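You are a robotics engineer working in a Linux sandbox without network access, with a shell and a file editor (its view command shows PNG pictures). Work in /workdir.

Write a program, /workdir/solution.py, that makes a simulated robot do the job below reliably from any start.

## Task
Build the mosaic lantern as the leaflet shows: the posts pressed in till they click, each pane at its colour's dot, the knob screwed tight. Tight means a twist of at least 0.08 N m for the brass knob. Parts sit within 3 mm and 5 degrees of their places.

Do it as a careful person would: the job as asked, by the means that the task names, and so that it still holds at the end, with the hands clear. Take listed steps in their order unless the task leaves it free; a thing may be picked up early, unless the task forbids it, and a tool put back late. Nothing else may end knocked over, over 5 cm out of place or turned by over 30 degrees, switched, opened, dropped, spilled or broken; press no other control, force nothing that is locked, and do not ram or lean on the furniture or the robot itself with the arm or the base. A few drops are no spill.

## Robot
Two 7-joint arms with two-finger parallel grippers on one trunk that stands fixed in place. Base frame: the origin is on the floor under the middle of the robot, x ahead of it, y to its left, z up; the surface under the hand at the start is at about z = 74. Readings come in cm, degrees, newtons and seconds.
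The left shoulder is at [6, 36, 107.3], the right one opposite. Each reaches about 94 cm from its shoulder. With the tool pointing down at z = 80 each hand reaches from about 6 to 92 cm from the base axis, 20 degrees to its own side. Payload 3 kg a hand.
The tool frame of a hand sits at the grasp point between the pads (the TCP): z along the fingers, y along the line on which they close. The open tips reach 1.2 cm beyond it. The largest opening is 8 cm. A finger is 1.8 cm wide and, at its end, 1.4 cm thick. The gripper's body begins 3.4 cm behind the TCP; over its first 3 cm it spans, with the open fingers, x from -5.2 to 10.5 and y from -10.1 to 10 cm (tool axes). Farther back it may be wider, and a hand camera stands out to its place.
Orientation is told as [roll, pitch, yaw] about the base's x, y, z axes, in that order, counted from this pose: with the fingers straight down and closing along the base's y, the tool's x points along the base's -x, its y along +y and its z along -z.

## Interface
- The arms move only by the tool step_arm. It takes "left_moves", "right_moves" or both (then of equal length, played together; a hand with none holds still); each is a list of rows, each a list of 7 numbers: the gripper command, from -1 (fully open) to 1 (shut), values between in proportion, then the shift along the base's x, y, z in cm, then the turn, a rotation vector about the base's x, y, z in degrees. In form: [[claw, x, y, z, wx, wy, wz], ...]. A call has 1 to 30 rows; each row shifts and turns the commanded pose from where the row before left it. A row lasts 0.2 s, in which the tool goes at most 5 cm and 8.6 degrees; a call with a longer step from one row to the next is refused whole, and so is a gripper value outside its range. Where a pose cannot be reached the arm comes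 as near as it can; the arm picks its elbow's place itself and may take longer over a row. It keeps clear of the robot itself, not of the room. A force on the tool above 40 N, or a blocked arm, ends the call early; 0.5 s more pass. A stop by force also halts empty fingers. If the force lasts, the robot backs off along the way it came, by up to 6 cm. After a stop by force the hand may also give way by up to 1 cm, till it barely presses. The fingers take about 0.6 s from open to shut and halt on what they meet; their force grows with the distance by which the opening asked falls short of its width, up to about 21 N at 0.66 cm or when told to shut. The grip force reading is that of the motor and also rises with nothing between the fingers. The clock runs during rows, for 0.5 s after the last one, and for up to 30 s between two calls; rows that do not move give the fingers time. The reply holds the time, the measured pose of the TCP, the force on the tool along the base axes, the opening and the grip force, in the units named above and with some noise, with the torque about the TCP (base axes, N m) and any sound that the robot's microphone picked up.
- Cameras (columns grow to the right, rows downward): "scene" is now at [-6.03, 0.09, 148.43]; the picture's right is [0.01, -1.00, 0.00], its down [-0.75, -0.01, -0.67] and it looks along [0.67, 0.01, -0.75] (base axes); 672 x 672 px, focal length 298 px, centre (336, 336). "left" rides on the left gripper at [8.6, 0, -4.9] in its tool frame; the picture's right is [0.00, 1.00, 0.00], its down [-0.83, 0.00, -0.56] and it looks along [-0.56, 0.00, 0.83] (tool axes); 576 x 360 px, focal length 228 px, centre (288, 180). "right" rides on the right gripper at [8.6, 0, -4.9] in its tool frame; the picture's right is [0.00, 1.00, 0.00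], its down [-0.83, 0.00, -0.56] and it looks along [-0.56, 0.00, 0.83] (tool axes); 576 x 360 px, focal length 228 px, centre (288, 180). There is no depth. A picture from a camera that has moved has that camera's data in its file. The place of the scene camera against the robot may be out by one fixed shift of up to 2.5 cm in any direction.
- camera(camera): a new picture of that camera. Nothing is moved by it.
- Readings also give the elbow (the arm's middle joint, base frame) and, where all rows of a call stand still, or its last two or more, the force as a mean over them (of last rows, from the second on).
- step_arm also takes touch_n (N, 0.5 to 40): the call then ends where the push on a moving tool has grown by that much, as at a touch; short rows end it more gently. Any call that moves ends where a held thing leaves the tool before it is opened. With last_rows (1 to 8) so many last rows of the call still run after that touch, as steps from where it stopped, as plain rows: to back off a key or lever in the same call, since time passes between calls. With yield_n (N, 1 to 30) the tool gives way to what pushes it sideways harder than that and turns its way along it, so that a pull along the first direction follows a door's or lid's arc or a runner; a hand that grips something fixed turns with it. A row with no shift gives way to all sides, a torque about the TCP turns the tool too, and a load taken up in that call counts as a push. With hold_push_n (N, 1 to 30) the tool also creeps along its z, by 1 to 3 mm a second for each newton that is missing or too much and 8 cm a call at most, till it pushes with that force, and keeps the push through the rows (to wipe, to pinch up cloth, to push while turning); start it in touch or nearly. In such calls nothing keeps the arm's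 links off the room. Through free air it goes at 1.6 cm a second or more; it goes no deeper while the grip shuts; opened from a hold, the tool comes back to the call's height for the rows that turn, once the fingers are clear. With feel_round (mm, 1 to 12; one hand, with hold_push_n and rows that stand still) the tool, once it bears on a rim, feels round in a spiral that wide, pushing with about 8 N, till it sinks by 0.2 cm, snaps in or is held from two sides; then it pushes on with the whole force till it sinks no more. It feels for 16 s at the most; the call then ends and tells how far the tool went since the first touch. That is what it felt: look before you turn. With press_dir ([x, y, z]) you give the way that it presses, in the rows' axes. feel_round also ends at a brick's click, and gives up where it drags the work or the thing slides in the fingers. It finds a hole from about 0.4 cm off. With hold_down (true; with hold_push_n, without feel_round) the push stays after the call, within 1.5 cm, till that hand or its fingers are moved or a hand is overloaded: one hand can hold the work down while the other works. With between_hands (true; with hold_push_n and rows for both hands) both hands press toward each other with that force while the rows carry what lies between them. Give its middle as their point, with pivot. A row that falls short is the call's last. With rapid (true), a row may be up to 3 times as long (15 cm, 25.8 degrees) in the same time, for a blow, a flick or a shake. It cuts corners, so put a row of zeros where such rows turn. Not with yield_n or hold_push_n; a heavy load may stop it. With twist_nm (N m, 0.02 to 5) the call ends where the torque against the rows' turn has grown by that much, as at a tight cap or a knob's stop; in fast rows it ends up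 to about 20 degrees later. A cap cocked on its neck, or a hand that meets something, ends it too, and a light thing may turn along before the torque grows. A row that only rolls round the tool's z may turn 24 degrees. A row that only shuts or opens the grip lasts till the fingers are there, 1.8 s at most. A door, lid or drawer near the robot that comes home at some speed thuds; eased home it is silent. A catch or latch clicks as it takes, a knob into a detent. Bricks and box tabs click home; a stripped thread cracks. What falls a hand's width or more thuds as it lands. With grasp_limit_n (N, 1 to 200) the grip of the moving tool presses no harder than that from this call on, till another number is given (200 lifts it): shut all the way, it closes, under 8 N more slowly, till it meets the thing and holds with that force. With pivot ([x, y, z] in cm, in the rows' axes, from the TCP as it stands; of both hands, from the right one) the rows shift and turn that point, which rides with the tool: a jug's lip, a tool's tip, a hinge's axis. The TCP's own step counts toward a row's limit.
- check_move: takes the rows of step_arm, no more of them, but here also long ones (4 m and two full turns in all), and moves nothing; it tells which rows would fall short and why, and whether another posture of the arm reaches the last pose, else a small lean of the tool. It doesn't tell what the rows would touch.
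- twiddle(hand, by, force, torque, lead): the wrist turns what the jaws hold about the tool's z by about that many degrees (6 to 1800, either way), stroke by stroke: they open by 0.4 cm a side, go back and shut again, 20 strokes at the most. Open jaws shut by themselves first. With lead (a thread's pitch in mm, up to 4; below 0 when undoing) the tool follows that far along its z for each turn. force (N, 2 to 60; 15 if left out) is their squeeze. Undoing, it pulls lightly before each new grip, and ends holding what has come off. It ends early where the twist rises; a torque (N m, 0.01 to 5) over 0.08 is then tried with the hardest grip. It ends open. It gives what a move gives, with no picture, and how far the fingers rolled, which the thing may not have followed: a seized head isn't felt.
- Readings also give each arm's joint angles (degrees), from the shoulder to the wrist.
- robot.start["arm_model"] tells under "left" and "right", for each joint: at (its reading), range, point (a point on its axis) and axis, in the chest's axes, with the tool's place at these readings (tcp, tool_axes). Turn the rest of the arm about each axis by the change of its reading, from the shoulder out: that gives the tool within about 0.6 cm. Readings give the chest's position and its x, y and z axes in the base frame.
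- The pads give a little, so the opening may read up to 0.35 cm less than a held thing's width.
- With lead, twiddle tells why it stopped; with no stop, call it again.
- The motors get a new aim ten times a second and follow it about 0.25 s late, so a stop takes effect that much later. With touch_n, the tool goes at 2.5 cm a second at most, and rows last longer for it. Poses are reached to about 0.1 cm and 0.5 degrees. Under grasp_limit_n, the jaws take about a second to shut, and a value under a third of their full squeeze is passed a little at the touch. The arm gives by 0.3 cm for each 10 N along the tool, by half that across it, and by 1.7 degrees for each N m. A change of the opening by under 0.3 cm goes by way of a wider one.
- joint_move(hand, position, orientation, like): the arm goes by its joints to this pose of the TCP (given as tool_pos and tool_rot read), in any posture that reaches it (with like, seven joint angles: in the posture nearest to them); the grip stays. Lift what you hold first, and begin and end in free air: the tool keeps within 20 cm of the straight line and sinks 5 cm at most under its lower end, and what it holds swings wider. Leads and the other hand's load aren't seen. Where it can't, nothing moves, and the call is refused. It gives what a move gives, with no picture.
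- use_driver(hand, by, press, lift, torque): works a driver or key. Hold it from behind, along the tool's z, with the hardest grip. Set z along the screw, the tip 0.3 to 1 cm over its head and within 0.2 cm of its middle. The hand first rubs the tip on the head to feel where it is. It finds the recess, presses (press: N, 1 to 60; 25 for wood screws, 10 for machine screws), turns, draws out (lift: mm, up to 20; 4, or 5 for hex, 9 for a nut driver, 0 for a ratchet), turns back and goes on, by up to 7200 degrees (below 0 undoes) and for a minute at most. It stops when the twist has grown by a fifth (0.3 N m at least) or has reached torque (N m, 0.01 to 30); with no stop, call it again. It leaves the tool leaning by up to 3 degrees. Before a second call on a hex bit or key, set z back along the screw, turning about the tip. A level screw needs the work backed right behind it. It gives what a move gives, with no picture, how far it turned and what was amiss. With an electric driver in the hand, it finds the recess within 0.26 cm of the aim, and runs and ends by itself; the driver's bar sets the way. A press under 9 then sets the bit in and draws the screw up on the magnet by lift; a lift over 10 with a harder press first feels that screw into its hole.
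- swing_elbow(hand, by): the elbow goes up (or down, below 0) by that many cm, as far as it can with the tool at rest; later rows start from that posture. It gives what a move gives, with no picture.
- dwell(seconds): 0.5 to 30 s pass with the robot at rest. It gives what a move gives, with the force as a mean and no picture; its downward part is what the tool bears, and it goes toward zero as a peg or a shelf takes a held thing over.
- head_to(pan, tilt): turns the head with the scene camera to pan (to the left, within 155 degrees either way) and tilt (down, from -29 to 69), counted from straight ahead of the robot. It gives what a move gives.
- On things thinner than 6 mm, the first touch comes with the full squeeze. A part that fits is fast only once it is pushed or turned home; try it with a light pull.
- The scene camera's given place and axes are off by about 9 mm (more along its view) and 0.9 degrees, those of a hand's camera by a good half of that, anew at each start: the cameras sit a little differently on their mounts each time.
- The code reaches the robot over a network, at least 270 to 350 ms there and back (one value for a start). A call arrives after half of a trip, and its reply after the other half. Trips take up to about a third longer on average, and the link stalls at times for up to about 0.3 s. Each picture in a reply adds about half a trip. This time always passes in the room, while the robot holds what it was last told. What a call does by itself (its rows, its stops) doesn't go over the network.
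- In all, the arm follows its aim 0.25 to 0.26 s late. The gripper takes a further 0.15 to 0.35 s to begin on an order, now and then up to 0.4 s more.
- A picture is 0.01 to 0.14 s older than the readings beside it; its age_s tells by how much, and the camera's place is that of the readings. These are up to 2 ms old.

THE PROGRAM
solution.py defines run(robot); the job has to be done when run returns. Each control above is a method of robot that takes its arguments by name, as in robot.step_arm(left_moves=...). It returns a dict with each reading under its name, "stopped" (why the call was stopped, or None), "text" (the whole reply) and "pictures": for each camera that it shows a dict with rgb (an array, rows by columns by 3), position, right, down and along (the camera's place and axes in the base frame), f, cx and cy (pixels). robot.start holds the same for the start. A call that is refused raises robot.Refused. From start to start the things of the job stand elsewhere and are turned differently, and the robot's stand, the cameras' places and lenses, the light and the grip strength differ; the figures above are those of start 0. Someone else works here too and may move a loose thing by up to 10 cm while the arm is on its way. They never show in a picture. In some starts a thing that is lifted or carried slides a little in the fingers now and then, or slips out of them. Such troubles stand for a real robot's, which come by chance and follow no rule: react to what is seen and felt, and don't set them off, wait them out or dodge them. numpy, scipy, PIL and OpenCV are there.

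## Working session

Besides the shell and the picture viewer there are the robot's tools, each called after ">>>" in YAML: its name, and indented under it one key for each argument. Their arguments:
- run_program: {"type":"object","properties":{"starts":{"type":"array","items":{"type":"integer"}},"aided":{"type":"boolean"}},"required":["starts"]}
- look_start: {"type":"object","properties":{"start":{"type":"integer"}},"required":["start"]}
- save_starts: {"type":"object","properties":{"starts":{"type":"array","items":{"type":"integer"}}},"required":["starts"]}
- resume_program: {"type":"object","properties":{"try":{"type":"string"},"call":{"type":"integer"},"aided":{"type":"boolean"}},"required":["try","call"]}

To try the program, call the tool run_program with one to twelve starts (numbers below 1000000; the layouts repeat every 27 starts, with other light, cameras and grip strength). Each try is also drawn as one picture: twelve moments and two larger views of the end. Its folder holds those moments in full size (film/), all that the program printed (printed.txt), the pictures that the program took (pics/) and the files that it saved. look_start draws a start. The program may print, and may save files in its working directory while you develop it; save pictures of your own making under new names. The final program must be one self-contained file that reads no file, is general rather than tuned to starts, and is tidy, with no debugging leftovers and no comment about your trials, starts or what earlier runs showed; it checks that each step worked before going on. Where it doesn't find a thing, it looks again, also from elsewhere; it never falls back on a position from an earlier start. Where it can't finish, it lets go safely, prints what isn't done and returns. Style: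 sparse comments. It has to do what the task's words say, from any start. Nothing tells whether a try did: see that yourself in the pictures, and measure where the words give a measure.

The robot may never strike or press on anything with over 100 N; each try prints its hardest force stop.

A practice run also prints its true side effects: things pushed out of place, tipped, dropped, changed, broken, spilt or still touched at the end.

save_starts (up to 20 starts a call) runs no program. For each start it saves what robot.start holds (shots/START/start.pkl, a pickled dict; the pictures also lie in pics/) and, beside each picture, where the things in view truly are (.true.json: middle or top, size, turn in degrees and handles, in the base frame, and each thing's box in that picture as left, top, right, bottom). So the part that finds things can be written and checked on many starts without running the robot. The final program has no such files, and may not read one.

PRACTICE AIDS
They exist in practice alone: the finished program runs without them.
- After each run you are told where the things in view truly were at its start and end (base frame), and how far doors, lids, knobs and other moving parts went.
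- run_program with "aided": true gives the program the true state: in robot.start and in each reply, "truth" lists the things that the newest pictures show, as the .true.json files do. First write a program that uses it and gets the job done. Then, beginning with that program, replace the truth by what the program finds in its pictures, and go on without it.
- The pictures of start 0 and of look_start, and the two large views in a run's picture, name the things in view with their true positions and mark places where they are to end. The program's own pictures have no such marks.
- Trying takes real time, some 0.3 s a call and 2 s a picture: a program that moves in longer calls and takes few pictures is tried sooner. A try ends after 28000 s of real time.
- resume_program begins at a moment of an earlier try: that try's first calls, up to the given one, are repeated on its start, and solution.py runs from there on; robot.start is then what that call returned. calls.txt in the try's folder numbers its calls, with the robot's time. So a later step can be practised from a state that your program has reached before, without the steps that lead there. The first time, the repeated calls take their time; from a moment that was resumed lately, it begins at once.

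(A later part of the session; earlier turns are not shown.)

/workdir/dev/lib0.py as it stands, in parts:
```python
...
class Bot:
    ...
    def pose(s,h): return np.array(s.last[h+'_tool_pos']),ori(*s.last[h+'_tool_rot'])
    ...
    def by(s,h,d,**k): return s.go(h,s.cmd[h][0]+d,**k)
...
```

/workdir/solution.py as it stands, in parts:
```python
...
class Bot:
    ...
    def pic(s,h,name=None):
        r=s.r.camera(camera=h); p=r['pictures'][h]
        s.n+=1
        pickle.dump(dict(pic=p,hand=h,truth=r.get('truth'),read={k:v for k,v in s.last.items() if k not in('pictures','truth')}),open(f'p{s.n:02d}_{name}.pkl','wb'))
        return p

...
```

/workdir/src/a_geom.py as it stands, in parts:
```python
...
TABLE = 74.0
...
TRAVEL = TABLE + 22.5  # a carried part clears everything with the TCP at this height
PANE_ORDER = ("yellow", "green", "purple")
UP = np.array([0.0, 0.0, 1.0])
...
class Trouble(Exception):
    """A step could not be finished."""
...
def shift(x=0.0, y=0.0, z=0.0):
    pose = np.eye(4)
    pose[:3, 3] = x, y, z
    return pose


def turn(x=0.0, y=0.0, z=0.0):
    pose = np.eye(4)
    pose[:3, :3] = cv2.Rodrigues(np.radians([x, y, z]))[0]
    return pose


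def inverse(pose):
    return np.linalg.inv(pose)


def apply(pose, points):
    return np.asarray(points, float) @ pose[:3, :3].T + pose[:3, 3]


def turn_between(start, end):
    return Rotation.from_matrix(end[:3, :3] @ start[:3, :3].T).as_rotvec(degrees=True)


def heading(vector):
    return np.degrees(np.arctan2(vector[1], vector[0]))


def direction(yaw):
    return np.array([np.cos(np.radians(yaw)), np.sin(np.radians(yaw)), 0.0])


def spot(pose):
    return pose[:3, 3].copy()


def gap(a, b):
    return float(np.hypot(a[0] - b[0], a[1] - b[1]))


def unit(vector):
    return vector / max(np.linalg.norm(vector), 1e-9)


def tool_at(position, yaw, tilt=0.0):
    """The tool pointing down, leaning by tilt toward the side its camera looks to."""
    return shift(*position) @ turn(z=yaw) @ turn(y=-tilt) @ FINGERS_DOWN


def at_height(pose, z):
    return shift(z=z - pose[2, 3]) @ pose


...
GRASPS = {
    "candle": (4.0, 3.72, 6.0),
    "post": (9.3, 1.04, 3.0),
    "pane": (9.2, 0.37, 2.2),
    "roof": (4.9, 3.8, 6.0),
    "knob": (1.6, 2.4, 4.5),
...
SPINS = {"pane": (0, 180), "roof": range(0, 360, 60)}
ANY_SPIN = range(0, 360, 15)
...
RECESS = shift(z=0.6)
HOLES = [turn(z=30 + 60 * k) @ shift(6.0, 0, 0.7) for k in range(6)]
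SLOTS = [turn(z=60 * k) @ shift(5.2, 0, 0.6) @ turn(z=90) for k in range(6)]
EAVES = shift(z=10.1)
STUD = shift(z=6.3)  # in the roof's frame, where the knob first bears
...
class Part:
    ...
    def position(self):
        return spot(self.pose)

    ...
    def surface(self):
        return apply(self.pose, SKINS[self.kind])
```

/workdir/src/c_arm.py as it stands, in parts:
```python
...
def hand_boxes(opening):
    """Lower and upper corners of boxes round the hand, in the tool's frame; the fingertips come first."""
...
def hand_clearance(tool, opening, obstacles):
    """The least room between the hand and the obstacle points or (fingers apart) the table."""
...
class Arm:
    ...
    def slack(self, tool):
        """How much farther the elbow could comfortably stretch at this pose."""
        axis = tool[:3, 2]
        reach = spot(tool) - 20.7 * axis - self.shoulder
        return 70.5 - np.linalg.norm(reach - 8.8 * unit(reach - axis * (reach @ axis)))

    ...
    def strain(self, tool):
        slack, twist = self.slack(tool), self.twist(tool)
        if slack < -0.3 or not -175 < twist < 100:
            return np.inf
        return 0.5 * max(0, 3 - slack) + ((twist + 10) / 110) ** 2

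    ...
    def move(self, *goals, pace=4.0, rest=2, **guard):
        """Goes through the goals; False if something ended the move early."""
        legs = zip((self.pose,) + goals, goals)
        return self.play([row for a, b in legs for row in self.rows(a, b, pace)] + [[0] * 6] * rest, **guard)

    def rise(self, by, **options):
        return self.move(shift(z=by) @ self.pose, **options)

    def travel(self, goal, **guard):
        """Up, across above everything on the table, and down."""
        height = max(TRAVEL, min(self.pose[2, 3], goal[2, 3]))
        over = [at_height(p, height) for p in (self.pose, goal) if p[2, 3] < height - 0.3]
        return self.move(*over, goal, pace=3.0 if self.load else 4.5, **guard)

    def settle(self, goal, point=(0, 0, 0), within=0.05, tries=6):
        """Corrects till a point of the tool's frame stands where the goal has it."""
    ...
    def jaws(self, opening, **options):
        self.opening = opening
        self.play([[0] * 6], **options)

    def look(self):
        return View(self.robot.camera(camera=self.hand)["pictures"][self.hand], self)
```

```bash
cd /workdir; cat > src/b_vision.py <<'E'

# ---------------------------------------------------------------- pictures

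CAMERA_PLACE = np.array([8.6, 0.0, -4.9])
WORK_AREA = ((48.0, 92.0), (-48.0, 50.0))
TINTS = {"yellow": (0.5, 0.5, -1.0), "green": (-1.0, 1.0, 0.0), "purple": (0.0, -1.0, 1.0)}


def ramp(values, start, end):
    return np.clip((values - start) / (end - start), 0, 1)


def sample(image, pixels):
    flat = np.nan_to_num(pixels.reshape(-1, 2)).clip(-1e4, 1e4).astype(np.float32)
    padded = np.resize(flat, (len(flat) // 1024 + 1, min(1024, len(flat) + 1), 2))
    values = cv2.remap(image, padded, None, cv2.INTER_LINEAR).reshape(-1, *image.shape[2:])
    return values[:len(flat)].reshape(pixels.shape[:-1] + image.shape[2:])


def level_grid(xs, ys, z):
    return np.stack(np.broadcast_arrays(xs[:, None], ys[None, :], z), axis=-1)


class Lens:
    """What is learnt about one camera: how it sits on its mount and how it shows the grey mat."""

    def __init__(self):
        self.offset = np.eye(4)
        self.grey = None


class View:
    def __init__(self, picture, arm):
        self.lens, self.tool, self.opening = arm.lens, arm.pose.copy(), arm.width
        self.mount = shift(*apply(arm.pose, CAMERA_PLACE))
        axes = np.transpose([picture["right"], picture["down"], picture["along"]])
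        self.mount[:3, :3] = Rotation.from_matrix(axes).as_matrix()
        self.focal, self.centre = picture["f"], np.array([picture["cx"], picture["cy"]]) - 0.5
        self.rgb = cv2.GaussianBlur(picture["rgb"].astype(np.float32), (0, 0), 0.6)
        self.size = np.array(self.rgb.shape[1::-1])
        if self.lens.grey is None:
            self.lens.grey = self.mat_colour()
        self.rgb /= self.lens.grey
        self.maps = {}

    def mat_colour(self):
        colours = sample(self.rgb, self.project(level_grid(np.arange(54.0, 86), np.arange(-22.0, 22), TABLE)))
        colours = colours[np.ptp(colours, axis=-1) < 0.2 * colours.max(axis=-1)]
        return np.median(colours[colours.mean(axis=1) > 0.7 * np.percentile(colours, 80)], axis=0)

    @property
    def camera(self):
        return self.mount @ self.lens.offset

    def project(self, points):
        camera = self.camera
        local = (points - camera[:3, 3]) @ camera[:3, :3]
        return local[..., :2] / np.maximum(local[..., 2:], 0.5) * self.focal + self.centre

    def shows(self, pixels, border=2):
        return ((pixels > border) & (pixels < self.size - 1 - border)).all(axis=-1)

    def tint(self, colour):
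        return self.rgb @ np.float32(TINTS[colour])

    def cover(self, parts, fingers=True):
        """A mask of what these parts and the fingers hide."""
        pieces = [apply(part.pose, piece) for part in parts for piece in SHAPES[part.kind]]
        if fingers:
            pieces += [apply(self.tool, list(itertools.product(*box.T))) for box in hand_boxes(self.opening)[:4]]
        mask = np.zeros(self.rgb.shape[:2], np.float32)
        for piece in pieces:
            if apply(inverse(self.camera), piece)[:, 2].min() > 0.5:
                cv2.fillConvexPoly(mask, cv2.convexHull(self.project(piece).round().astype(np.int32)), 1.0)
        return mask


# ---------------------------------------------------------------- the base, found by its six dots

def dot_maps(views, xs, ys):
    """For each colour, how much each place at the height of the dots looks like a dot."""
    step = xs[1] - xs[0]
    offsets = np.arange(-round(1 / step), round(1 / step) + 1) * step
    radius = np.hypot(offsets[:, None], offsets)
    disc, ring = radius < 0.28, np.abs(radius - 0.8) < 0.15
    grid = level_grid(xs, ys, TABLE + RIM)
    maps = {colour: np.zeros(grid.shape[:2], np.float32) for colour in TINTS}
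    for view in views:
        flat = sample(view.rgb, view.project(grid))
        around = cv2.filter2D(np.ptp(flat, axis=2), -1, ring / ring.sum())
        for colour, weights in TINTS.items():
            inside = cv2.filter2D(flat @ np.float32(weights), -1, disc / disc.sum())
            maps[colour] = np.maximum(maps[colour], ramp(inside - 1.3 * around, 0.02, 0.2))
    return maps


def search_base(views, area, colours=None, yaws=range(0, 60, 3)):
    """The pose at which the dots show best, and the colour of each dot."""
    step, margin = 0.15, 42
    xs, ys = (np.arange(low - margin * step, high + margin * step, step) for low, high in area)
    maps = {colour: cv2.GaussianBlur(m, (0, 0), 1.0) for colour, m in dot_maps(views, xs, ys).items()}
    patterns = [colours] if colours else [list(order) * 2 for order in itertools.permutations(TINTS)]
    best = (-1, None, None)
    for yaw, pattern in itertools.product(yaws, patterns):
        places = margin + np.round(apply(turn(z=yaw), DOTS)[:, :2] / step).astype(int)
        votes = sum(maps[colour][i:i + len(xs) - 2 * margin, j:j + len(ys) - 2 * margin]
                    for colour, (i, j) in zip(pattern, places))
        i, j = np.unravel_index(votes.argmax(), votes.shape)
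        if votes[i, j] > best[0]:
            best = (votes[i, j], shift(xs[margin + i], ys[margin + j], TABLE) @ turn(z=yaw), pattern)
    return best[1:]


def sight_dots(view, pose, colours, others=()):
    """(number, pixel) of each dot that shows whole and round near where the pose has it."""
    offsets = np.arange(-15, 16) * 0.05
    grid = level_grid(offsets, offsets, 0.0)
    radius = np.linalg.norm(grid, axis=-1)
    hidden, found = view.cover(others), []
    for k, centre in enumerate(apply(pose, DOTS)):
        tint = view.tint(colours[k])
        for _ in range(5):
            pixels = view.project(centre + grid)
            patch = sample(tint, pixels)
            peak = max(np.percentile(patch[radius < 0.4], 85), 1e-3)
            weights = ramp(patch / peak, 0.35, 0.75) * (radius < 0.58)
            centre = centre + np.tensordot(weights, grid) / max(weights.sum(), 1e-6)
        near = pixels[radius < 0.48]
        fill = weights.sum() * 0.05 ** 2 / (np.pi * DOT_RADIUS ** 2)
        alone = np.percentile(patch[np.abs(radius - 0.65) < 0.06], 75) < 0.4 * peak
        if peak > 0.08 and 0.7 < fill < 1.35 and alone and view.shows(near).all() and not sample(hidden, near).any():
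            found.append((k, view.project(centre)))
    return found


def dot_errors(sightings, pose):
    dots = apply(pose, DOTS)
    return np.concatenate([view.project(dots[k]) - pixel for view, seen in sightings for k, pixel in seen])


def slid(pose, by):
    return shift(by[0], by[1]) @ pose @ turn(z=by[2])


def fit_base(sightings, pose):
    """The pose that explains the sighted dots, and the typical error left in pixels."""
    result = least_squares(lambda by: dot_errors(sightings, slid(pose, by)), np.zeros(3), loss="cauchy", f_scale=0.4)
    return slid(pose, result.x), np.percentile(np.abs(result.fun), 75)


def fit_lens(lens, sightings, pose):
    """Finds the camera's true seat on its mount from views of a base that stood still."""
    def errors(values):
        lens.offset = shift(*values[:3]) @ turn(*values[3:6])
        return np.r_[dot_errors(sightings, slid(pose, values[6:])), values[:6] * 0.2]

    result = least_squares(errors, np.zeros(9), loss="soft_l1", f_scale=0.25)
    return slid(pose, result.x[6:]), np.percentile(np.abs(errors(result.x)[:-6]), 75)

E
cat > dev/kit.py <<'E'
import sys,json,pickle,glob,time,os,types
from PIL import Image, ImageDraw
for f in ('a_geom','b_vision','b_wshape','c_arm'):
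    if os.path.exists(f'/workdir/src/{f}.py'): exec(compile(open(f'/workdir/src/{f}.py').read(),f'/workdir/src/{f}.py','exec'))
np.set_printoptions(suppress=True,linewidth=200,precision=3)
def load(f): return pickle.load(open(f,'rb'))
def mkarm(read,h):
    read=dict(read); read.setdefault('text',''); read.setdefault('stopped',None)
    return Arm(types.SimpleNamespace(start=read),h)
def startviews(s):
    d=load(f'/workdir/shots/{s}/start.pkl'); out=[]
    for h in('left','right'):
        a=mkarm(d,h)
        if abs(a.pose[1,3])<50: out.append(View(d['pictures'][h],a))
    return out
def starttruth(s):
    T={}
    for c in ['scene','left','right']:
        for t in json.load(open(f'/workdir/shots/{s}/pics/000_{c}.true.json'))['things']: T[(t['name'],tuple(t['centre']))]=t
    return list(T.values())
def tr(T,n): return [t for t in T if n in t['name']]
def yawof(p): return heading(p[:3,0])
E
cat > dev/t_base.py <<'E'
exec(open('dev/kit.py').read())
for s in range(40):
    d=load(f'shots/{s}/start.pkl')
    b=[(np.array(d['pictures'][h]['position'])-apply(mkarm(d,h).pose,CAMERA_PLACE)).round(2) for h in('left','right')]
    V=startviews(s); t0=time.time(); pose,col=search_base(V,WORK_AREA); t=tr(starttruth(s),'base')[0]
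    S=[(v,sight_dots(v,pose,col)) for v in V]
    print(s,*b,(spot(pose)-t['centre'])[:2].round(2),round((yawof(pose)-t['yaw']-90+30)%60-30),[c[0] for c in col[:3]],[len(x) for v,x in S],round(time.time()-t0,2))
E
python dev/t_base.py
```

```text
0 [-0.06 -0.11 -0.19] [ 0.04 -0.05 -0.08] [0.1 0.3] 1 ['p', 'y', 'g'] [2, 0] 0.25
1 [ 0.05  0.09 -0.17] [-0.02  0.03 -0.09] [-0.4   0.35] 0 ['g', 'p', 'y'] [0, 6] 0.21
2 [-0.11 -0.01 -0.16] [-0.03 -0.04 -0.07] [-0.15 -0.2 ] 1 ['g', 'p', 'y'] [0, 0] 0.21
3 [-0.14  0.06 -0.2 ] [-0.05 -0.01 -0.11] [ 0.2 -0.1] -1 ['g', 'p', 'y'] [2] 0.12
4 [-0.08  0.1  -0.19] [-0.04 -0.01 -0.09] [-0.25 -0.2 ] 0 ['g', 'p', 'y'] [0, 2] 0.24
5 [-0.03 -0.11 -0.18] [ 0.03 -0.03 -0.09] [0.25 0.2 ] 0 ['g', 'p', 'y'] [0, 0] 0.22
6 [-0.11  0.01 -0.19] [-0.06 -0.04 -0.07] [-0.6  0.2] 1 ['p', 'y', 'g'] [0, 1] 0.22
7 [-0.11  0.02 -0.2 ] [-0.07 -0.03 -0.06] [ 0.1 -0.6] 0 ['g', 'p', 'y'] [0, 3] 0.21
8 [-0.1   0.03 -0.12] [-0.03 -0.03 -0.06] [ 0.15 -0.55] 0 ['p', 'y', 'g'] [0, 0] 0.2
9 [ 0.04 -0.09 -0.14] [ 0.03 -0.01 -0.08] [ 0.05 -0.15] 0 ['p', 'y', 'g'] [5, 4] 0.21
10 [-0.09  0.06 -0.22] [-0.04 -0.01 -0.1 ] [-0.4  -0.55] 0 ['g', 'p', 'y'] [1, 6] 0.21
11 [ 0.08 -0.02 -0.21] [ 0.02  0.01 -0.07] [-0.3  0.5] 1 ['p', 'y', 'g'] [0, 2] 0.21
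12 [-0.08 -0.08 -0.19] [-0.03 -0.03 -0.07] [0.1 0.6] -1 ['p', 'y', 'g'] [2, 0] 0.19
13 [ 0.12 -0.05 -0.17] [ 0.05  0.02 -0.1 ] [0.1  0.35] -1 ['p', 'y', 'g'] [0, 6] 0.18
14 [ 0.03 -0.1  -0.15] [ 0.02 -0.02 -0.07] [-0.5   0.65] 0 ['g', 'p', 'y'] [0, 0] 0.19
15 [-0.05  0.09 -0.18] [ 0.09  0.02 -0.27] [-0.65 -0.45] 0 ['p', 'y', 'g'] [6] 0.12
16 [ 0.01  0.07 -0.19] [-0.02  0.05 -0.1 ] [0.7 0.8] 0 ['g', 'p', 'y'] [0, 2] 0.2
17 [ 0.05 -0.11 -0.16] [ 0.04 -0.04 -0.09] [1.25 0.65] 0 ['g', 'p', 'y'] [0, 0] 0.21
18 [-0.09 -0.13 -0.23] [ 0.   -0.05 -0.09] [-0.05  0.45] 0 ['g', 'p', 'y'] [0, 3] 0.21
19 [-0.01  0.07 -0.21] [-0.01  0.02 -0.08] [-0.35  0.5 ] 0 ['p', 'y', 'g'] [0, 1] 0.21
20 [-0.01 -0.11 -0.22] [ 0.01 -0.04 -0.09] [0.4  0.15] 0 ['g', 'p', 'y'] [0, 0] 0.21
21 [ 0.07 -0.14 -0.21] [ 0.04 -0.02 -0.08] [0.8  0.15] -1 ['g', 'p', 'y'] [0, 0] 0.2
22 [ 0.08 -0.06 -0.16] [ 0.07  0.03 -0.08] [-0.8   0.65] 1 ['g', 'p', 'y'] [0, 2] 0.21
23 [ 0.05 -0.08 -0.15] [ 0.01 -0.02 -0.1 ] [-0.9  -0.55] 0 ['p', 'y', 'g'] [1] 0.11
24 [-0.14  0.05 -0.23] [-0.06 -0.04 -0.08] [-0.3   0.15] -1 ['p', 'y', 'g'] [3, 6] 0.19
25 [ 0.01  0.11 -0.18] [-0.02  0.03 -0.09] [ 0.05 -0.35] 1 ['g', 'p', 'y'] [0, 2] 0.2
26 [ 0.1  -0.08 -0.22] [ 0.06  0.01 -0.1 ] [-0.2 -0.2] 0 ['p', 'y', 'g'] [0, 2] 0.19
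27 [-0.11 -0.11 -0.21] [ 0.01 -0.08 -0.09] [ 0.25 -0.  ] 1 ['p', 'y', 'g'] [5, 2] 0.2
28 [-0.05  0.11 -0.2 ] [-0.05  0.03 -0.07] [ 0.35 -0.7 ] 0 ['g', 'p', 'y'] [5, 0] 0.19
29 [-0.04 -0.18 -0.25] [ 0.02 -0.02 -0.11] [0.15 0.55] 1 ['g', 'p', 'y'] [3, 1] 0.2
30 [-0.04 -0.12 -0.2 ] [ 0.02 -0.06 -0.1 ] [0.05 0.2 ] -1 ['g', 'p', 'y'] [5, 5] 0.21
31 [-0.03 -0.07 -0.17] [ 0.02 -0.04 -0.08] [0.5 0.1] 0 ['g', 'p', 'y'] [0, 0] 0.2
32 [-0.01  0.12 -0.15] [-0.02  0.02 -0.06] [-0.2  -0.25] 0 ['g', 'p', 'y'] [0, 1] 0.2
33 [-0.01 -0.11 -0.14] [ 0.02 -0.06 -0.08] [-1.2  -1.15] 1 ['p', 'y', 'g'] [6] 0.12
34 [-0.12 -0.08 -0.19] [ 0.   -0.07 -0.11] [-0.2 -0.6] 0 ['g', 'p', 'y'] [0, 2] 0.2
35 [-0.07  0.05 -0.18] [-0.02  0.   -0.11] [ 0.45 -0.25] 0 ['p', 'y', 'g'] [0, 0] 0.24
36 [-0.05  0.11 -0.15] [-0.04  0.04 -0.05] [0.35 0.15] 0 ['p', 'y', 'g'] [4, 1] 0.2
37 [ 0.11 -0.04 -0.21] [ 0.05  0.02 -0.11] [ 0.5  -0.55] 0 ['g', 'p', 'y'] [0, 6] 0.2
38 [-0.03 -0.15 -0.24] [ 0.04 -0.05 -0.1 ] [ 0.15 -0.7 ] 1 ['p', 'y', 'g'] [0, 1] 0.2
39 [ 0.17 -0.01 -0.23] [ 0.09  0.01 -0.11] [-0.2 -0.3] -1 ['p', 'y', 'g'] [0, 0] 0.19
```

```bash
cd /workdir; cat > dev/t_cal.py <<'E'
exec(open('dev/kit.py').read())
def run(files,h,src,ctr):
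    arm=None; V=[]
    for f in files:
        d=load(f); a=mkarm(d['read'],h)
        if arm is None: arm=a
        a.lens=arm.lens; v=View(d['pic'],a)
        if src=='cam': v.mount[:3,3]=d['pic']['position']
        V.append(v)
    pose,col=search_base(V[:1],((ctr[0]-3,ctr[0]+3),(ctr[1]-3,ctr[1]+3)))
    for it in range(2):
        S=[]
        for v in V:
            p,_=search_base([v],((pose[0,3]-1.5,pose[0,3]+1.5),(pose[1,3]-1.5,pose[1,3]+1.5)),col,yawof(pose)+np.arange(-4,5,2))
            S.append((v,sight_dots(v,p,col)))
        S=[s for s in S if s[1]]
        pose,e=fit_lens(arm.lens,S,pose)
    lens=arm.lens
    def errors(x):
        lens.offset=shift(*x[:3])@turn(*x[3:6]); return np.r_[dot_errors(S,shift(z=x[9])@slid(pose,x[6:9])),x[:6]*0.1]
    r=least_squares(errors,np.zeros(10),loss='soft_l1',f_scale=0.25)
    print(h,src,[len(s[1]) for s in S],spot(pose),round(e,3),'free z',r.x,np.sqrt((r.fun**2).mean()).round(3),'sd z',(np.sqrt(np.linalg.inv(r.jac.T@r.jac)[9,9])*0.15).round(3))
for src in('cam','read'):
    run(sorted(glob.glob('runs/006_start0/p*cal.pkl')),'left',src,(68,-2.7))
    run(sorted(glob.glob('runs/005_start0/p*cal.pkl'))+sorted(glob.glob('runs/004_start0/p*base.pkl')),'right',src,(74,-8))
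E
python dev/t_cal.py
```

```text
left cam [6, 6, 6, 4, 6, 6] [68.02  -2.752 74.   ] 0.16 free z [ 0.323 -0.248  0.538 -0.003 -0.003  0.184  0.004 -0.002 -0.    -0.189] 0.081 sd z 0.023Traceback (most recent call last):
  File "/workdir/dev/t_cal.py", line 25, in <module>
    run(sorted(glob.glob('runs/005_start0/p*cal.pkl'))+sorted(glob.glob('runs/004_start0/p*base.pkl')),'right',src,(74,-8))
    ~~~^^^^^^^^^^^^^^^^^^^^^^^^^^^^^^^^^^^^^^^^^^^^^^^^^^^^^^^^^^^^^^^^^^^^^^^^^^^^^^^^^^^^^^^^^^^^^^^^^^^^^^^^^^^^^^^^^^^^
  File "/workdir/dev/t_cal.py", line 5, in run
    d=load(f); a=mkarm(d['read'],h)
                       ~^^^^^^^^
KeyError: 'read'
```

```bash
cd /workdir; df -h . | tail -1; du -sh runs/*; ls runs/007_start0/pics | head -4; cat > src/d_job.py <<'E'

# ---------------------------------------------------------------- the job

# How far above its seat a part first meets the rim of what takes it.
ENTRY = {"candle": 1.2, "post": 1.1, "pane": 1.2, "roof": 0.9, "knob": 0.2}


def passing(points, start, end):
    """How near the level line from start to end comes to the points."""
    line, offsets = (end - start)[:2], points[:, :2] - start[:2]
    along = (offsets @ line / max(line @ line, 1e-9)).clip(0, 1)
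    return np.linalg.norm(offsets - along[:, None] * line, axis=1).min()


class Job:
    def __init__(self, robot):
        self.robot = robot
        self.left, self.right = self.arms = Arm(robot, "left"), Arm(robot, "right")
        self.base, self.holder, self.rack = Part("base"), Part("holder"), Part("rack")
        self.candle, self.roof, self.knob = Part("candle"), Part("roof"), Part("knob")
        self.posts = [Part("post") for _ in HOLES]
        self.panes = [Part("pane") for _ in SLOTS]
        self.parts = [self.base, self.holder, self.rack, self.candle, self.roof, self.knob, *self.posts, *self.panes]
        self.colours = None

    def others(self, *left_out):
        return [part for part in self.parts if part.pose is not None and part not in left_out]

    def obstacles(self, *left_out):
        return np.concatenate([part.surface() for part in self.others(*left_out)])

    def use(self, arm):
        for other in self.arms:
            if other is not arm and gap(spot(other.pose), spot(other.home)) > 2:
                other.travel(other.home)
        return arm

    def set_base(self, pose):
        self.base.pose = pose
        for part in self.parts:
            if part.seat is not None:
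                part.pose = pose @ part.seat

    # ------------------------------------------------------------ looking

    def overview(self):
        views = []
        for arm in (self.right, self.left):
            arm.opening = 8.0
            arm.travel(tool_at([58, 19 * arm.side, TABLE + 30], 0))
            views.append(arm.look())
        return views

    def survey(self):
        views = self.overview()
        self.base.pose, self.colours = search_base(views, WORK_AREA)
        self.find_all(views)

    def near_base(self, view, radius):
        x, y, _ = self.base.position
        yaws = heading(self.base.pose[:3, 0]) + np.arange(-9, 10, 3)
        area = ((x - radius, x + radius), (y - radius, y + radius))
        pose = search_base([view], area, self.colours, yaws)[0]
        return pose, sight_dots(view, pose, self.colours, self.others(self.base))

    def calibrate(self, arm):
        self.use(arm)
        for _ in range(3):
            centre = self.base.position
            outward = unit((centre - arm.shoulder) * (1, 1, 0))
            sightings = []
            for roll, tilt, height, back in ((65, 0, 15, 0), (0, 0, 14.5, 1), (0, 22, 22, 14), (-55, 0, 21, 2),
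                                             (-110, 0, 15, 0)):
                yaw = heading(outward) + arm.side * roll
                tool = tool_at(centre + height * UP - back * direction(yaw), yaw, tilt)
                while arm.slack(tool) < 1:
                    tool = shift(*-0.5 * outward) @ tool
                arm.travel(tool)
                view = arm.look()
                sightings.append((view, self.near_base(view, 2.5)[1]))
            sightings = [(view, seen) for view, seen in sightings if len(seen) > 2]
            if len(sightings) > 3:
                pose, error = fit_lens(arm.lens, sightings, self.base.pose)
                if error < 0.4:
                    return self.set_base(pose)
            arm.lens.offset = np.eye(4)
            self.survey()
            self.use(arm)
        raise Trouble(f"the {arm.hand} camera could not be checked on the base")

    def see_base(self, view):
        pose, seen = self.near_base(view, 1.5)
        if len(seen) < 2:
            return False
        pose, error = fit_base([(view, seen)], pose)
        if error < 0.6:
            self.set_base(pose)
        return error < 0.6

    # ------------------------------------------------------------ choosing how to hold

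    def spins(self, part, pose):
        return [pose @ turn(z=spin) for spin in SPINS.get(part.kind, ANY_SPIN)]

    def cheapest(self, options, opening, obstacles):
        """The (cost, arm, tool) that is best once the room round the hand is counted, on the way down too."""
        best = (np.inf, None, None)
        for cost, arm, tool in sorted(options, key=lambda option: option[0]):
            if cost >= best[0]:
                break
            room = min(hand_clearance(shift(z=z) @ tool, opening, obstacles) for z in (0, 3, 6, 9))
            if room > 0.25 and cost + 2 * max(0, 1.2 - room) < best[0]:
                best = (cost + 2 * max(0, 1.2 - room), arm, tool)
        return best

    def plan_grasp(self, part, target, arms):
        """The arm and tool pose that take the part so that it can be set at the target."""
        height, _, opening = GRASPS[part.kind]
        level = shift(*apply(part.pose, height * UP)) @ turn(z=heading(part.pose[:3, 0]))
        yaws = SPINS["pane"] if part.kind == "pane" else ANY_SPIN
        options = []
        for arm, tilt in itertools.product(arms, (0, 5, 10, 15, 20, 25)):
            for yaw in yaws:
                grip = tool_at((0, 0, 0), yaw, tilt)
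                cost = arm.strain(level @ grip) + 0.08 * tilt
                if cost < np.inf:
                    cost += min(arm.strain(pose @ shift(z=height) @ grip) for pose in self.spins(part, target))
                    options.append((cost, arm, level @ grip))
        _, arm, tool = self.cheapest(options, opening, self.obstacles(part))
        if arm is None:
            raise Trouble(f"no hand can get at the {part}")
        return arm, tool

    def plan_release(self, arm, target):
        """The pose, among those that look the same, in which the held part is best set at the target."""
        part = arm.load
        tools = [pose @ inverse(arm.hold) for pose in self.spins(part, target)]
        options = [(arm.strain(tool) + 0.002 * np.linalg.norm(turn_between(arm.pose, tool)), arm, tool)
                   for tool in tools]
        tool = self.cheapest(options, arm.width + 1.2, self.obstacles(part))[2]
        if tool is None:
            raise Trouble(f"the {part} cannot be brought to its place")
        return tool @ arm.hold

    # ------------------------------------------------------------ taking and putting

    def take(self, part, target, arms):
        _, width, opening = GRASPS[part.kind]
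        for _ in range(5):
            arm, tool = self.plan_grasp(part, target, arms)
            self.use(arm).opening = opening
            arm.travel(shift(z=5.5) @ tool)
            expected = part.position
            if not self.see(part, arm.look()):
                self.find_again(part)
                continue
            if gap(expected, part.position) > 1.5:
                continue
            arm, tool = self.plan_grasp(part, target, [arm])
            arm.move(shift(z=3) @ tool, rest=0)
            if not (arm.move(tool, pace=0.5, touch_n=8) and arm.settle(tool, within=0.12, tries=2)):
                arm.rise(6)
                continue
            arm.jaws(0.0)
            if abs(arm.width - width) > 0.3:
                arm.jaws(opening)
                arm.rise(6)
                continue
            arm.load, arm.hold = part, inverse(arm.pose) @ part.pose
            arm.rise(2.5, pace=0.8, rest=0)
            return arm
        raise Trouble(f"the {part} could not be picked up")

    def let_go(self, arm, by=1.4):
        arm.load = None
        arm.jaws(arm.width + by)
        arm.rise(3, pace=1.5, rest=0)

    def check_load(self, arm):
        if arm.width < GRASPS[arm.load.kind][1] - 0.25:
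            raise Trouble(f"the {arm.load} slipped out")

    def aim(self, arm, seat):
        """Carries the part over its seat and measures the base and how the part sits in the fingers."""
        part = arm.load
        target = self.plan_release(arm, self.base.pose @ seat)
        aside = 3.5 * unit((spot(target) - self.base.position) * (1, 1, 0)) * (part.kind in ("post", "pane"))
        tool = shift(*aside) @ target @ inverse(arm.hold)
        arm.travel(at_height(tool, TRAVEL))
        self.check_load(arm)
        view = arm.look()
        self.see_held(arm, view)
        if not self.see_base(view):
            raise Trouble("the base is not where it was")
        return self.plan_release(arm, self.base.pose @ seat)

    def enter(self, arm, target, nudge=(0, 0)):
        """Lowers the part's foot past the rim; False if it bears on the rim instead."""
        entry, foot = ENTRY[arm.load.kind], spot(arm.hold)
        tool = target @ inverse(arm.hold)
        tool = shift(*(tool[:3, :2] @ nudge) * (1, 1, 0)) @ tool
        if arm.pose[2, 3] > tool[2, 3] + entry + 3:
            arm.settle(at_height(tool, arm.pose[2, 3]), foot, within=0.12, tries=3)
        arm.move(shift(z=entry + 0.3) @ tool, pace=0.5, touch_n=6)
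        arm.settle(shift(z=entry + 0.3) @ tool, foot)
        arm.rise(-0.8, pace=0.12, touch_n=4)
        self.check_load(arm)
        return arm.load.position[2] < target[2, 3] + entry - 0.3

    def insert(self, arm, seat, force):
        part = arm.load
        target = self.aim(arm, seat)
        for nudge in ((0, 0), (0, 0), (0.12, 0), (-0.12, 0), (0, 0.12), (0, -0.12), (0.25, 0), (-0.25, 0)):
            if self.enter(arm, target, nudge):
                break
            arm.rise(0.4)
        else:
            raise Trouble(f"the {part} does not go in")
        arm.move(at_height(arm.pose, arm.pose[2, 3] + target[2, 3] - part.position[2] - 0.03 * force - 0.2),
                 pace=0.12, touch_n=force)
        if abs(part.position[2] - target[2, 3]) > 0.35:
            raise Trouble(f"the {part} is not home")
        part.seat = inverse(self.base.pose) @ target
        part.pose = target

    # ------------------------------------------------------------ the steps

    def choose_site(self):
        """Where the base must stand for both arms to reach all of it, and whether the knob is in the way."""
        start, knob = self.base.position, self.knob.position
        fixed = [part.surface() for part in (self.holder, self.rack, self.roof)]
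        allowed = [min(8.6, passing(points, start, start) - 0.05) for points in fixed]
        best = (np.inf, None, None)
        for site in level_grid(np.arange(61, 78, 0.5), np.arange(-15, 16, 0.5), TABLE).reshape(-1, 3):
            left, right = (gap(site, arm.shoulder) for arm in self.arms)
            blocked = gap(site, knob) < 14.5 or passing(knob[None], start, site) < 9.8
            cost = max(0, left - 70) + 0.5 * max(0, right - 74) + 0.1 * gap(start, site) + 3 * blocked
            if left > 73 or right > 78 or cost > best[0]:
                continue
            if all(passing(points, start, site) > room for points, room in zip(fixed, allowed)):
                cost += sum(0.5 * max(0, 10 - passing(points, site, site)) for points in fixed)
                best = min(best, (cost, site, blocked), key=lambda option: option[0])
        if best[1] is None:
            raise Trouble("there is no room for the base within reach")
        return best[1:]

    def set_aside(self, part, site):
        obstacles = self.obstacles(part)
        places = [place for place in level_grid(np.arange(57.0, 75), np.arange(-28.0, 28), TABLE).reshape(-1, 3)
                  if gap(place, site) > 16 and passing(place[None], self.base.position, site) > 11]
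        place = min(places, key=lambda p: gap(p, part.position) + 3 * max(0, 7 - passing(obstacles, p, p)))
        arm = self.take(part, shift(*place), self.arms)
        tool = self.plan_release(arm, shift(*place)) @ inverse(arm.hold)
        arm.travel(shift(z=2) @ tool)
        self.check_load(arm)
        arm.move(shift(z=-0.4) @ tool, pace=0.3, touch_n=4)
        self.let_go(arm)

    def fit_candle(self):
        site, blocked = self.choose_site()
        if blocked:
            self.set_aside(self.knob, site)
        arm = self.take(self.candle, self.base.pose @ RECESS, self.arms)
        self.insert(arm, RECESS, 4)
        pull = (site - self.base.position) * (1, 1, 0)
        arm.move(shift(*pull + 0.1 * UP) @ arm.pose, pace=0.5, touch_n=20)
        self.set_base(shift(*(self.candle.position - self.base.position) * (1, 1, 0)) @ self.base.pose)
        self.let_go(arm)
        arm.opening = 8.0
        arm.move(at_height(arm.pose, TRAVEL))
        self.see_base(arm.look())

    def fit_post(self, hole):
        post = min((p for p in self.posts if p.seat is None), key=lambda p: gap(p.position, self.left.shoulder))
        arm = self.take(post, self.base.pose @ hole, [self.left])
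        self.insert(arm, hole, 14)
        self.let_go(arm)

    def fit_pane(self, k):
        pane = next(p for p in self.panes if p.seat is None and p.colour == self.colours[k])
        arm = self.take(pane, self.base.pose @ SLOTS[k], [self.left])
        self.insert(arm, SLOTS[k], 5)
        self.let_go(arm)

    def fit_roof(self):
        arm = self.take(self.roof, self.base.pose @ EAVES, [self.right])
        self.insert(arm, EAVES, 6)
        self.let_go(arm)

    def fit_knob(self):
        arm = self.take(self.knob, self.roof.pose @ STUD, [self.right])
        target = self.aim(arm, EAVES @ STUD)
        tool = target @ inverse(arm.hold)
        arm.move(shift(z=0.8) @ tool, pace=0.5, touch_n=6)
        arm.settle(shift(z=0.8) @ tool, spot(arm.hold))
        arm.rise(-1.3, pace=0.12, touch_n=4)
        self.check_load(arm)
        arm.load = None
        for _ in range(3):
            arm.read(self.robot.twiddle(hand=arm.hand, by=1440, force=15, torque=0.14, lead=1.0))
            if "torque" in (arm.stopped or ""):
                break
        arm.opening = 5
        arm.rise(4, pace=1)

    def build(self):
        self.survey()
        for arm in self.arms:
            self.calibrate(arm)
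        self.fit_candle()
        for hole in sorted(HOLES, key=lambda h: -gap(spot(self.base.pose @ h), self.left.shoulder)):
            self.fit_post(hole)
        for colour in PANE_ORDER:
            for k in range(6):
                if self.colours[k] == colour:
                    self.fit_pane(k)
        self.fit_roof()
        self.fit_knob()
        self.use(None)


def run(robot):
    job = Job(robot)
    try:
        job.build()
    except Trouble as trouble:
        print("Not done:", trouble)
        job.overview()
E
cat > src/y_truth.py <<'E'

# ======== dev only: perception from the truth
def _name(part): return {'base':'lantern base','candle':'pillar candle','roof':'lantern roof','knob':'brass knob','post':'brass post'}.get(part.kind) or f'{part.colour} mosaic pane'
def _pose(t):
    dy=90 if 'lantern' in t['name'] else 0
    return shift(t['centre'][0],t['centre'][1],t['centre'][2]-t['size'][2]/2)@turn(z=t['yaw']+dy)
def _find_all(self,views):
    T=list({(t['name'],tuple(t['centre'])):t for v in views for t in v.truth}.values())
    for p in(self.candle,self.roof,self.knob):
        if p.seat is None: p.pose=_pose([t for t in T if t['name']==_name(p)][0])
    for L,n,h in((self.posts,'brass post',self.holder),(self.panes,'mosaic pane',self.rack)):
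        ts=[t for t in T if n in t['name']]
        for p,t in zip(L,ts):
            p.pose=_pose(t)
            if p.kind=='pane': p.colour=t['name'].split()[0]
        c=np.mean([t['centre'] for t in ts],0); h.pose=shift(c[0],c[1],74)@turn(z=ts[0]['yaw'])
def _see(self,part,view):
    ts=[t for t in view.truth if t['name']==_name(part)]
    if not ts: return False
    t=min(ts,key=lambda t:gap(t['centre'],part.position))
    if gap(t['centre'],part.position)>1.0: print('!!MOVED',part,part.position.round(1),t['centre'])
    if t['tilt']>10: raise Trouble(f'{part} lies {t}')
    part.pose=_pose(t); return True
def _see_held(self,arm,view):
    part=arm.load; ts=[t for t in view.truth if t['name']==_name(part)]
    if not ts: print('held not in truth'); return
    t=min(ts,key=lambda t:np.linalg.norm(np.array(t['centre'])-part.middle)); d=spot(_pose(t))-part.position
    dl=d@arm.pose[:3,:3]
    print('   held',part,'d(tool)',dl.round(2),'tilt',t['tilt'],'!!SLID' if np.abs(dl).max()>0.2 or t['tilt']>1 else '')
    if np.abs(dl).max()>0.15: arm.hold=shift(dl[0],0,dl[2])@arm.hold
    arm.hold[1,3]=0 if part.kind!='roof' else arm.hold[1,3]
def _find_again(self,part):
    print('!!AGAIN',part)
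    for v in self.overview():
        if _see(self,part,v): return
Job.find_all=_find_all; Job.see=_see; Job.see_held=_see_held; Job.find_again=_find_again
E
cat > src/z_debug.py <<'E'

# ======== dev only: logging
import pickle as _pk, sys as _sys, traceback as _tb
_LOG=open('log.txt','w'); _N=[0,0]; _JOB=[None]; _LAST={}
_print=print
def print(*a,**k):
    _print(*a,**k); _print(*a,**k,file=_LOG,flush=True)
def dbg(*a): _print(*a,file=_LOG,flush=True)
def _who(d=2):
    f=_sys._getframe(d); n=[]
    while f and len(n)<12:
        if f.f_code.co_name not in('run','_run','build','<module>','move','rise','play','_w','<genexpr>','<listcomp>','_read','read'): n.append(f.f_code.co_name)
        if f.f_code.co_name in('build','run'): break
        f=f.f_back
    return '<'.join(n[:4])
_read0=Arm.read
def _read(self,reply):
    _read0(self,reply); self.reply=reply
    extra=[l for l in reply['text'].split('\n') if not l.startswith(('t:','left_','right_','chest','head','left joints','right joints','stops so far'))]
    s=' '.join(extra).replace('; the commanded pose now lies on the row\'s line, as far along as the tool got','').replace('the force on the tool changed by as much as was asked','TOUCH')
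    h=self.hand
    dbg(f"{reply['t']:.1f} {h[0]} {_who()} p{reply[h+'_tool_pos']} r{reply[h+'_tool_rot']} F{reply[h+'_wrist_force']} w{self.width} j4 {reply[h+'_joint angles'][3]} j7 {reply[h+'_joint angles'][6]} {s}")
    if reply['stopped'] and 'as much as was asked' not in reply['stopped'] and 'torque asked' not in reply['stopped']: _print('!!STOP',reply['t'],_who(),reply['stopped'][:150])
Arm.read=_read
def _look(self):
    r=self.robot.camera(camera=self.hand); pic=r['pictures'][self.hand]; v=View(pic,self); v.truth=r.get('truth'); _N[0]+=1; v.n=_N[0]
    tag=_sys._getframe(1).f_code.co_name; job=_JOB[0]
    meta={k:x for k,x in pic.items() if k!='rgb'}
    _pk.dump(dict(png=cv2.imencode('.png',pic['rgb'])[1],pic=meta,hand=self.hand,pose=self.pose,width=self.width,truth=v.truth,offset=self.lens.offset,grey=self.lens.grey,
        t=self.reply['t'],who=_who(1),hold=self.hold if self.load else None,load=job.parts.index(self.load) if self.load else None,colours=job.colours,
        parts=[(p.kind,p.colour,p.pose,p.seat) for p in job.parts]),open(f'v{_N[0]:03d}_{tag}.pkl','wb'))
    dbg('   PIC',_N[0],tag)
    return v
Arm.look=_look
_init0=Job.__init__
def _init(self,robot): _JOB[0]=self; _init0(self,robot)
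Job.__init__=_init
def _wrap(cls,name,show):
    f=getattr(cls,name)
    def _w(self,*a,**k):
        r=f(self,*a,**k); show(self,r,*a); return r
    setattr(cls,name,_w)
_wrap(Job,'see_base',lambda s,r,*a:dbg('   base',r,s.base.position.round(3),round(heading(s.base.pose[:3,0]),2)))
_wrap(Job,'calibrate',lambda s,r,arm:dbg('   cal',arm.hand,spot(arm.lens.offset).round(3),turn_between(np.eye(4),arm.lens.offset).round(2),s.base.position.round(3),round(heading(s.base.pose[:3,0]),2)))
def _enter(s,r,arm,target,*a):
    dbg('   enter',arm.load,r,*a,(arm.load.position-spot(target)).round(2))
    if not r: _print('  rim',arm.load,arm.reply['t'],*a)
_wrap(Job,'enter',_enter)
E
cat > build.sh <<'E'
#!/bin/bash
# usage: build.sh [final|truth|debug]
cd /workdir
cat src/a_geom.py src/b_*.py src/c_arm.py src/d_*.py > solution.py
[ "$1" = truth ] && cat src/y_truth.py >> solution.py
[ "$1" != final ] && cat src/z_debug.py >> solution.py
python -m py_compile solution.py && wc -l solution.py
E
chmod +x build.sh; ./build.sh truth
```

```text
/dev/vda        252G  1.7G   80G   3% /
1.2M	runs/002_start1
20M	runs/004_start0
20M	runs/005_start0
26M	runs/006_start0
52M	runs/007_start0
18M	runs/008_start0
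6.1M	runs/009_start0
5.1M	runs/010_start0
7.2M	runs/011_start0
5.1M	runs/012_start0
5.1M	runs/013_start0
112_right.json
112_right.png
122_left.json
122_left.png
855 solution.py
```

>>> run_program:
  starts: [1]
  aided: true

```text
start 1: the program ran to its end; ended at 179 s after 85 calls; force stops 0; side effects: none; picture: runs/014_start1/film.png
truly, at the start (base frame, cm): lantern base middle [76.9, -1.7, 74.9], turned -84.0 degrees; pillar candle middle [69.2, -27.8, 77.3], turned 46.0 degrees; lantern roof middle [79.4, -18.4, 77.2], turned -90.0 degrees; yellow mosaic pane middle [82.9, 28.4, 79.4], turned 0.0 degrees; green mosaic pane middle [82.9, 32.0, 79.4], turned 0.0 degrees; purple mosaic pane middle [82.9, 24.8, 79.4], turned 0.0 degrees; yellow mosaic pane middle [82.9, 17.6, 79.4], turned 0.0 degrees; green mosaic pane middle [82.9, 14.0, 79.4], turned 0.0 degrees; purple mosaic pane middle [82.9, 21.2, 79.4], turned 0.0 degrees; brass knob middle [72.4, -32.9, 75.3], turned 115.0 degrees; brass post middle [67.7, 23.1, 79.8], turned -113.0 degrees; brass post middle [65.7, 18.5, 79.8], turned -113.0 degrees; brass post middle [63.7, 13.9, 79.8], turned -113.0 degrees; brass post middle [72.3, 21.1, 79.8], turned -113.0 degrees; brass post middle [70.3, 16.5, 79.8], turned -113.0 degrees; brass post middle [68.3, 11.9, 79.8], turned -113.0 degrees
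truly, at the end (base frame, cm): lantern base middle [66.1, -0.1, 74.9], turned -80.0 degrees; pillar candle middle [66.0, -0.1, 77.9], turned 66.0 degrees; lantern roof middle [79.4, -18.4, 77.2], turned -90.0 degrees; yellow mosaic pane middle [82.9, 28.4, 79.4], turned 0.0 degrees; green mosaic pane middle [82.9, 32.0, 79.4], turned 0.0 degrees; purple mosaic pane middle [82.9, 24.8, 79.4], turned 0.0 degrees; yellow mosaic pane middle [82.9, 17.6, 79.4], turned 0.0 degrees; green mosaic pane middle [82.9, 14.0, 79.4], turned 0.0 degrees; purple mosaic pane middle [82.9, 21.2, 79.4], turned 0.0 degrees; brass knob middle [72.4, -32.9, 75.3], turned 115.0 degrees; brass post middle [67.7, 23.1, 79.8], turned -113.0 degrees; brass post middle [63.4, -11.2, 74.6], turned -87.0 degrees; brass post middle [71.7, -2.2, 79.9], turned -96.0 degrees; brass post middle [72.3, 21.1, 79.8], turned -113.0 degrees; brass post middle [70.3, 16.5, 79.8], turned -113.0 degrees; brass post middle [68.3, 11.9, 79.8], turned -113.0 degrees
   held candle d(tool) [-0.07 -0.09  0.03] tilt 0 
   held post d(tool) [-0.08  0.05 -0.06] tilt 0 
   held post d(tool) [-0.12  0.01  2.04] tilt 1 !!SLID
!!STOP 156.1 settle<enter<insert<fit_post stopped in row 2 (left hand): the held thing left the tool; the commanded pose is now the measured one
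Not done: the post slipped out
```

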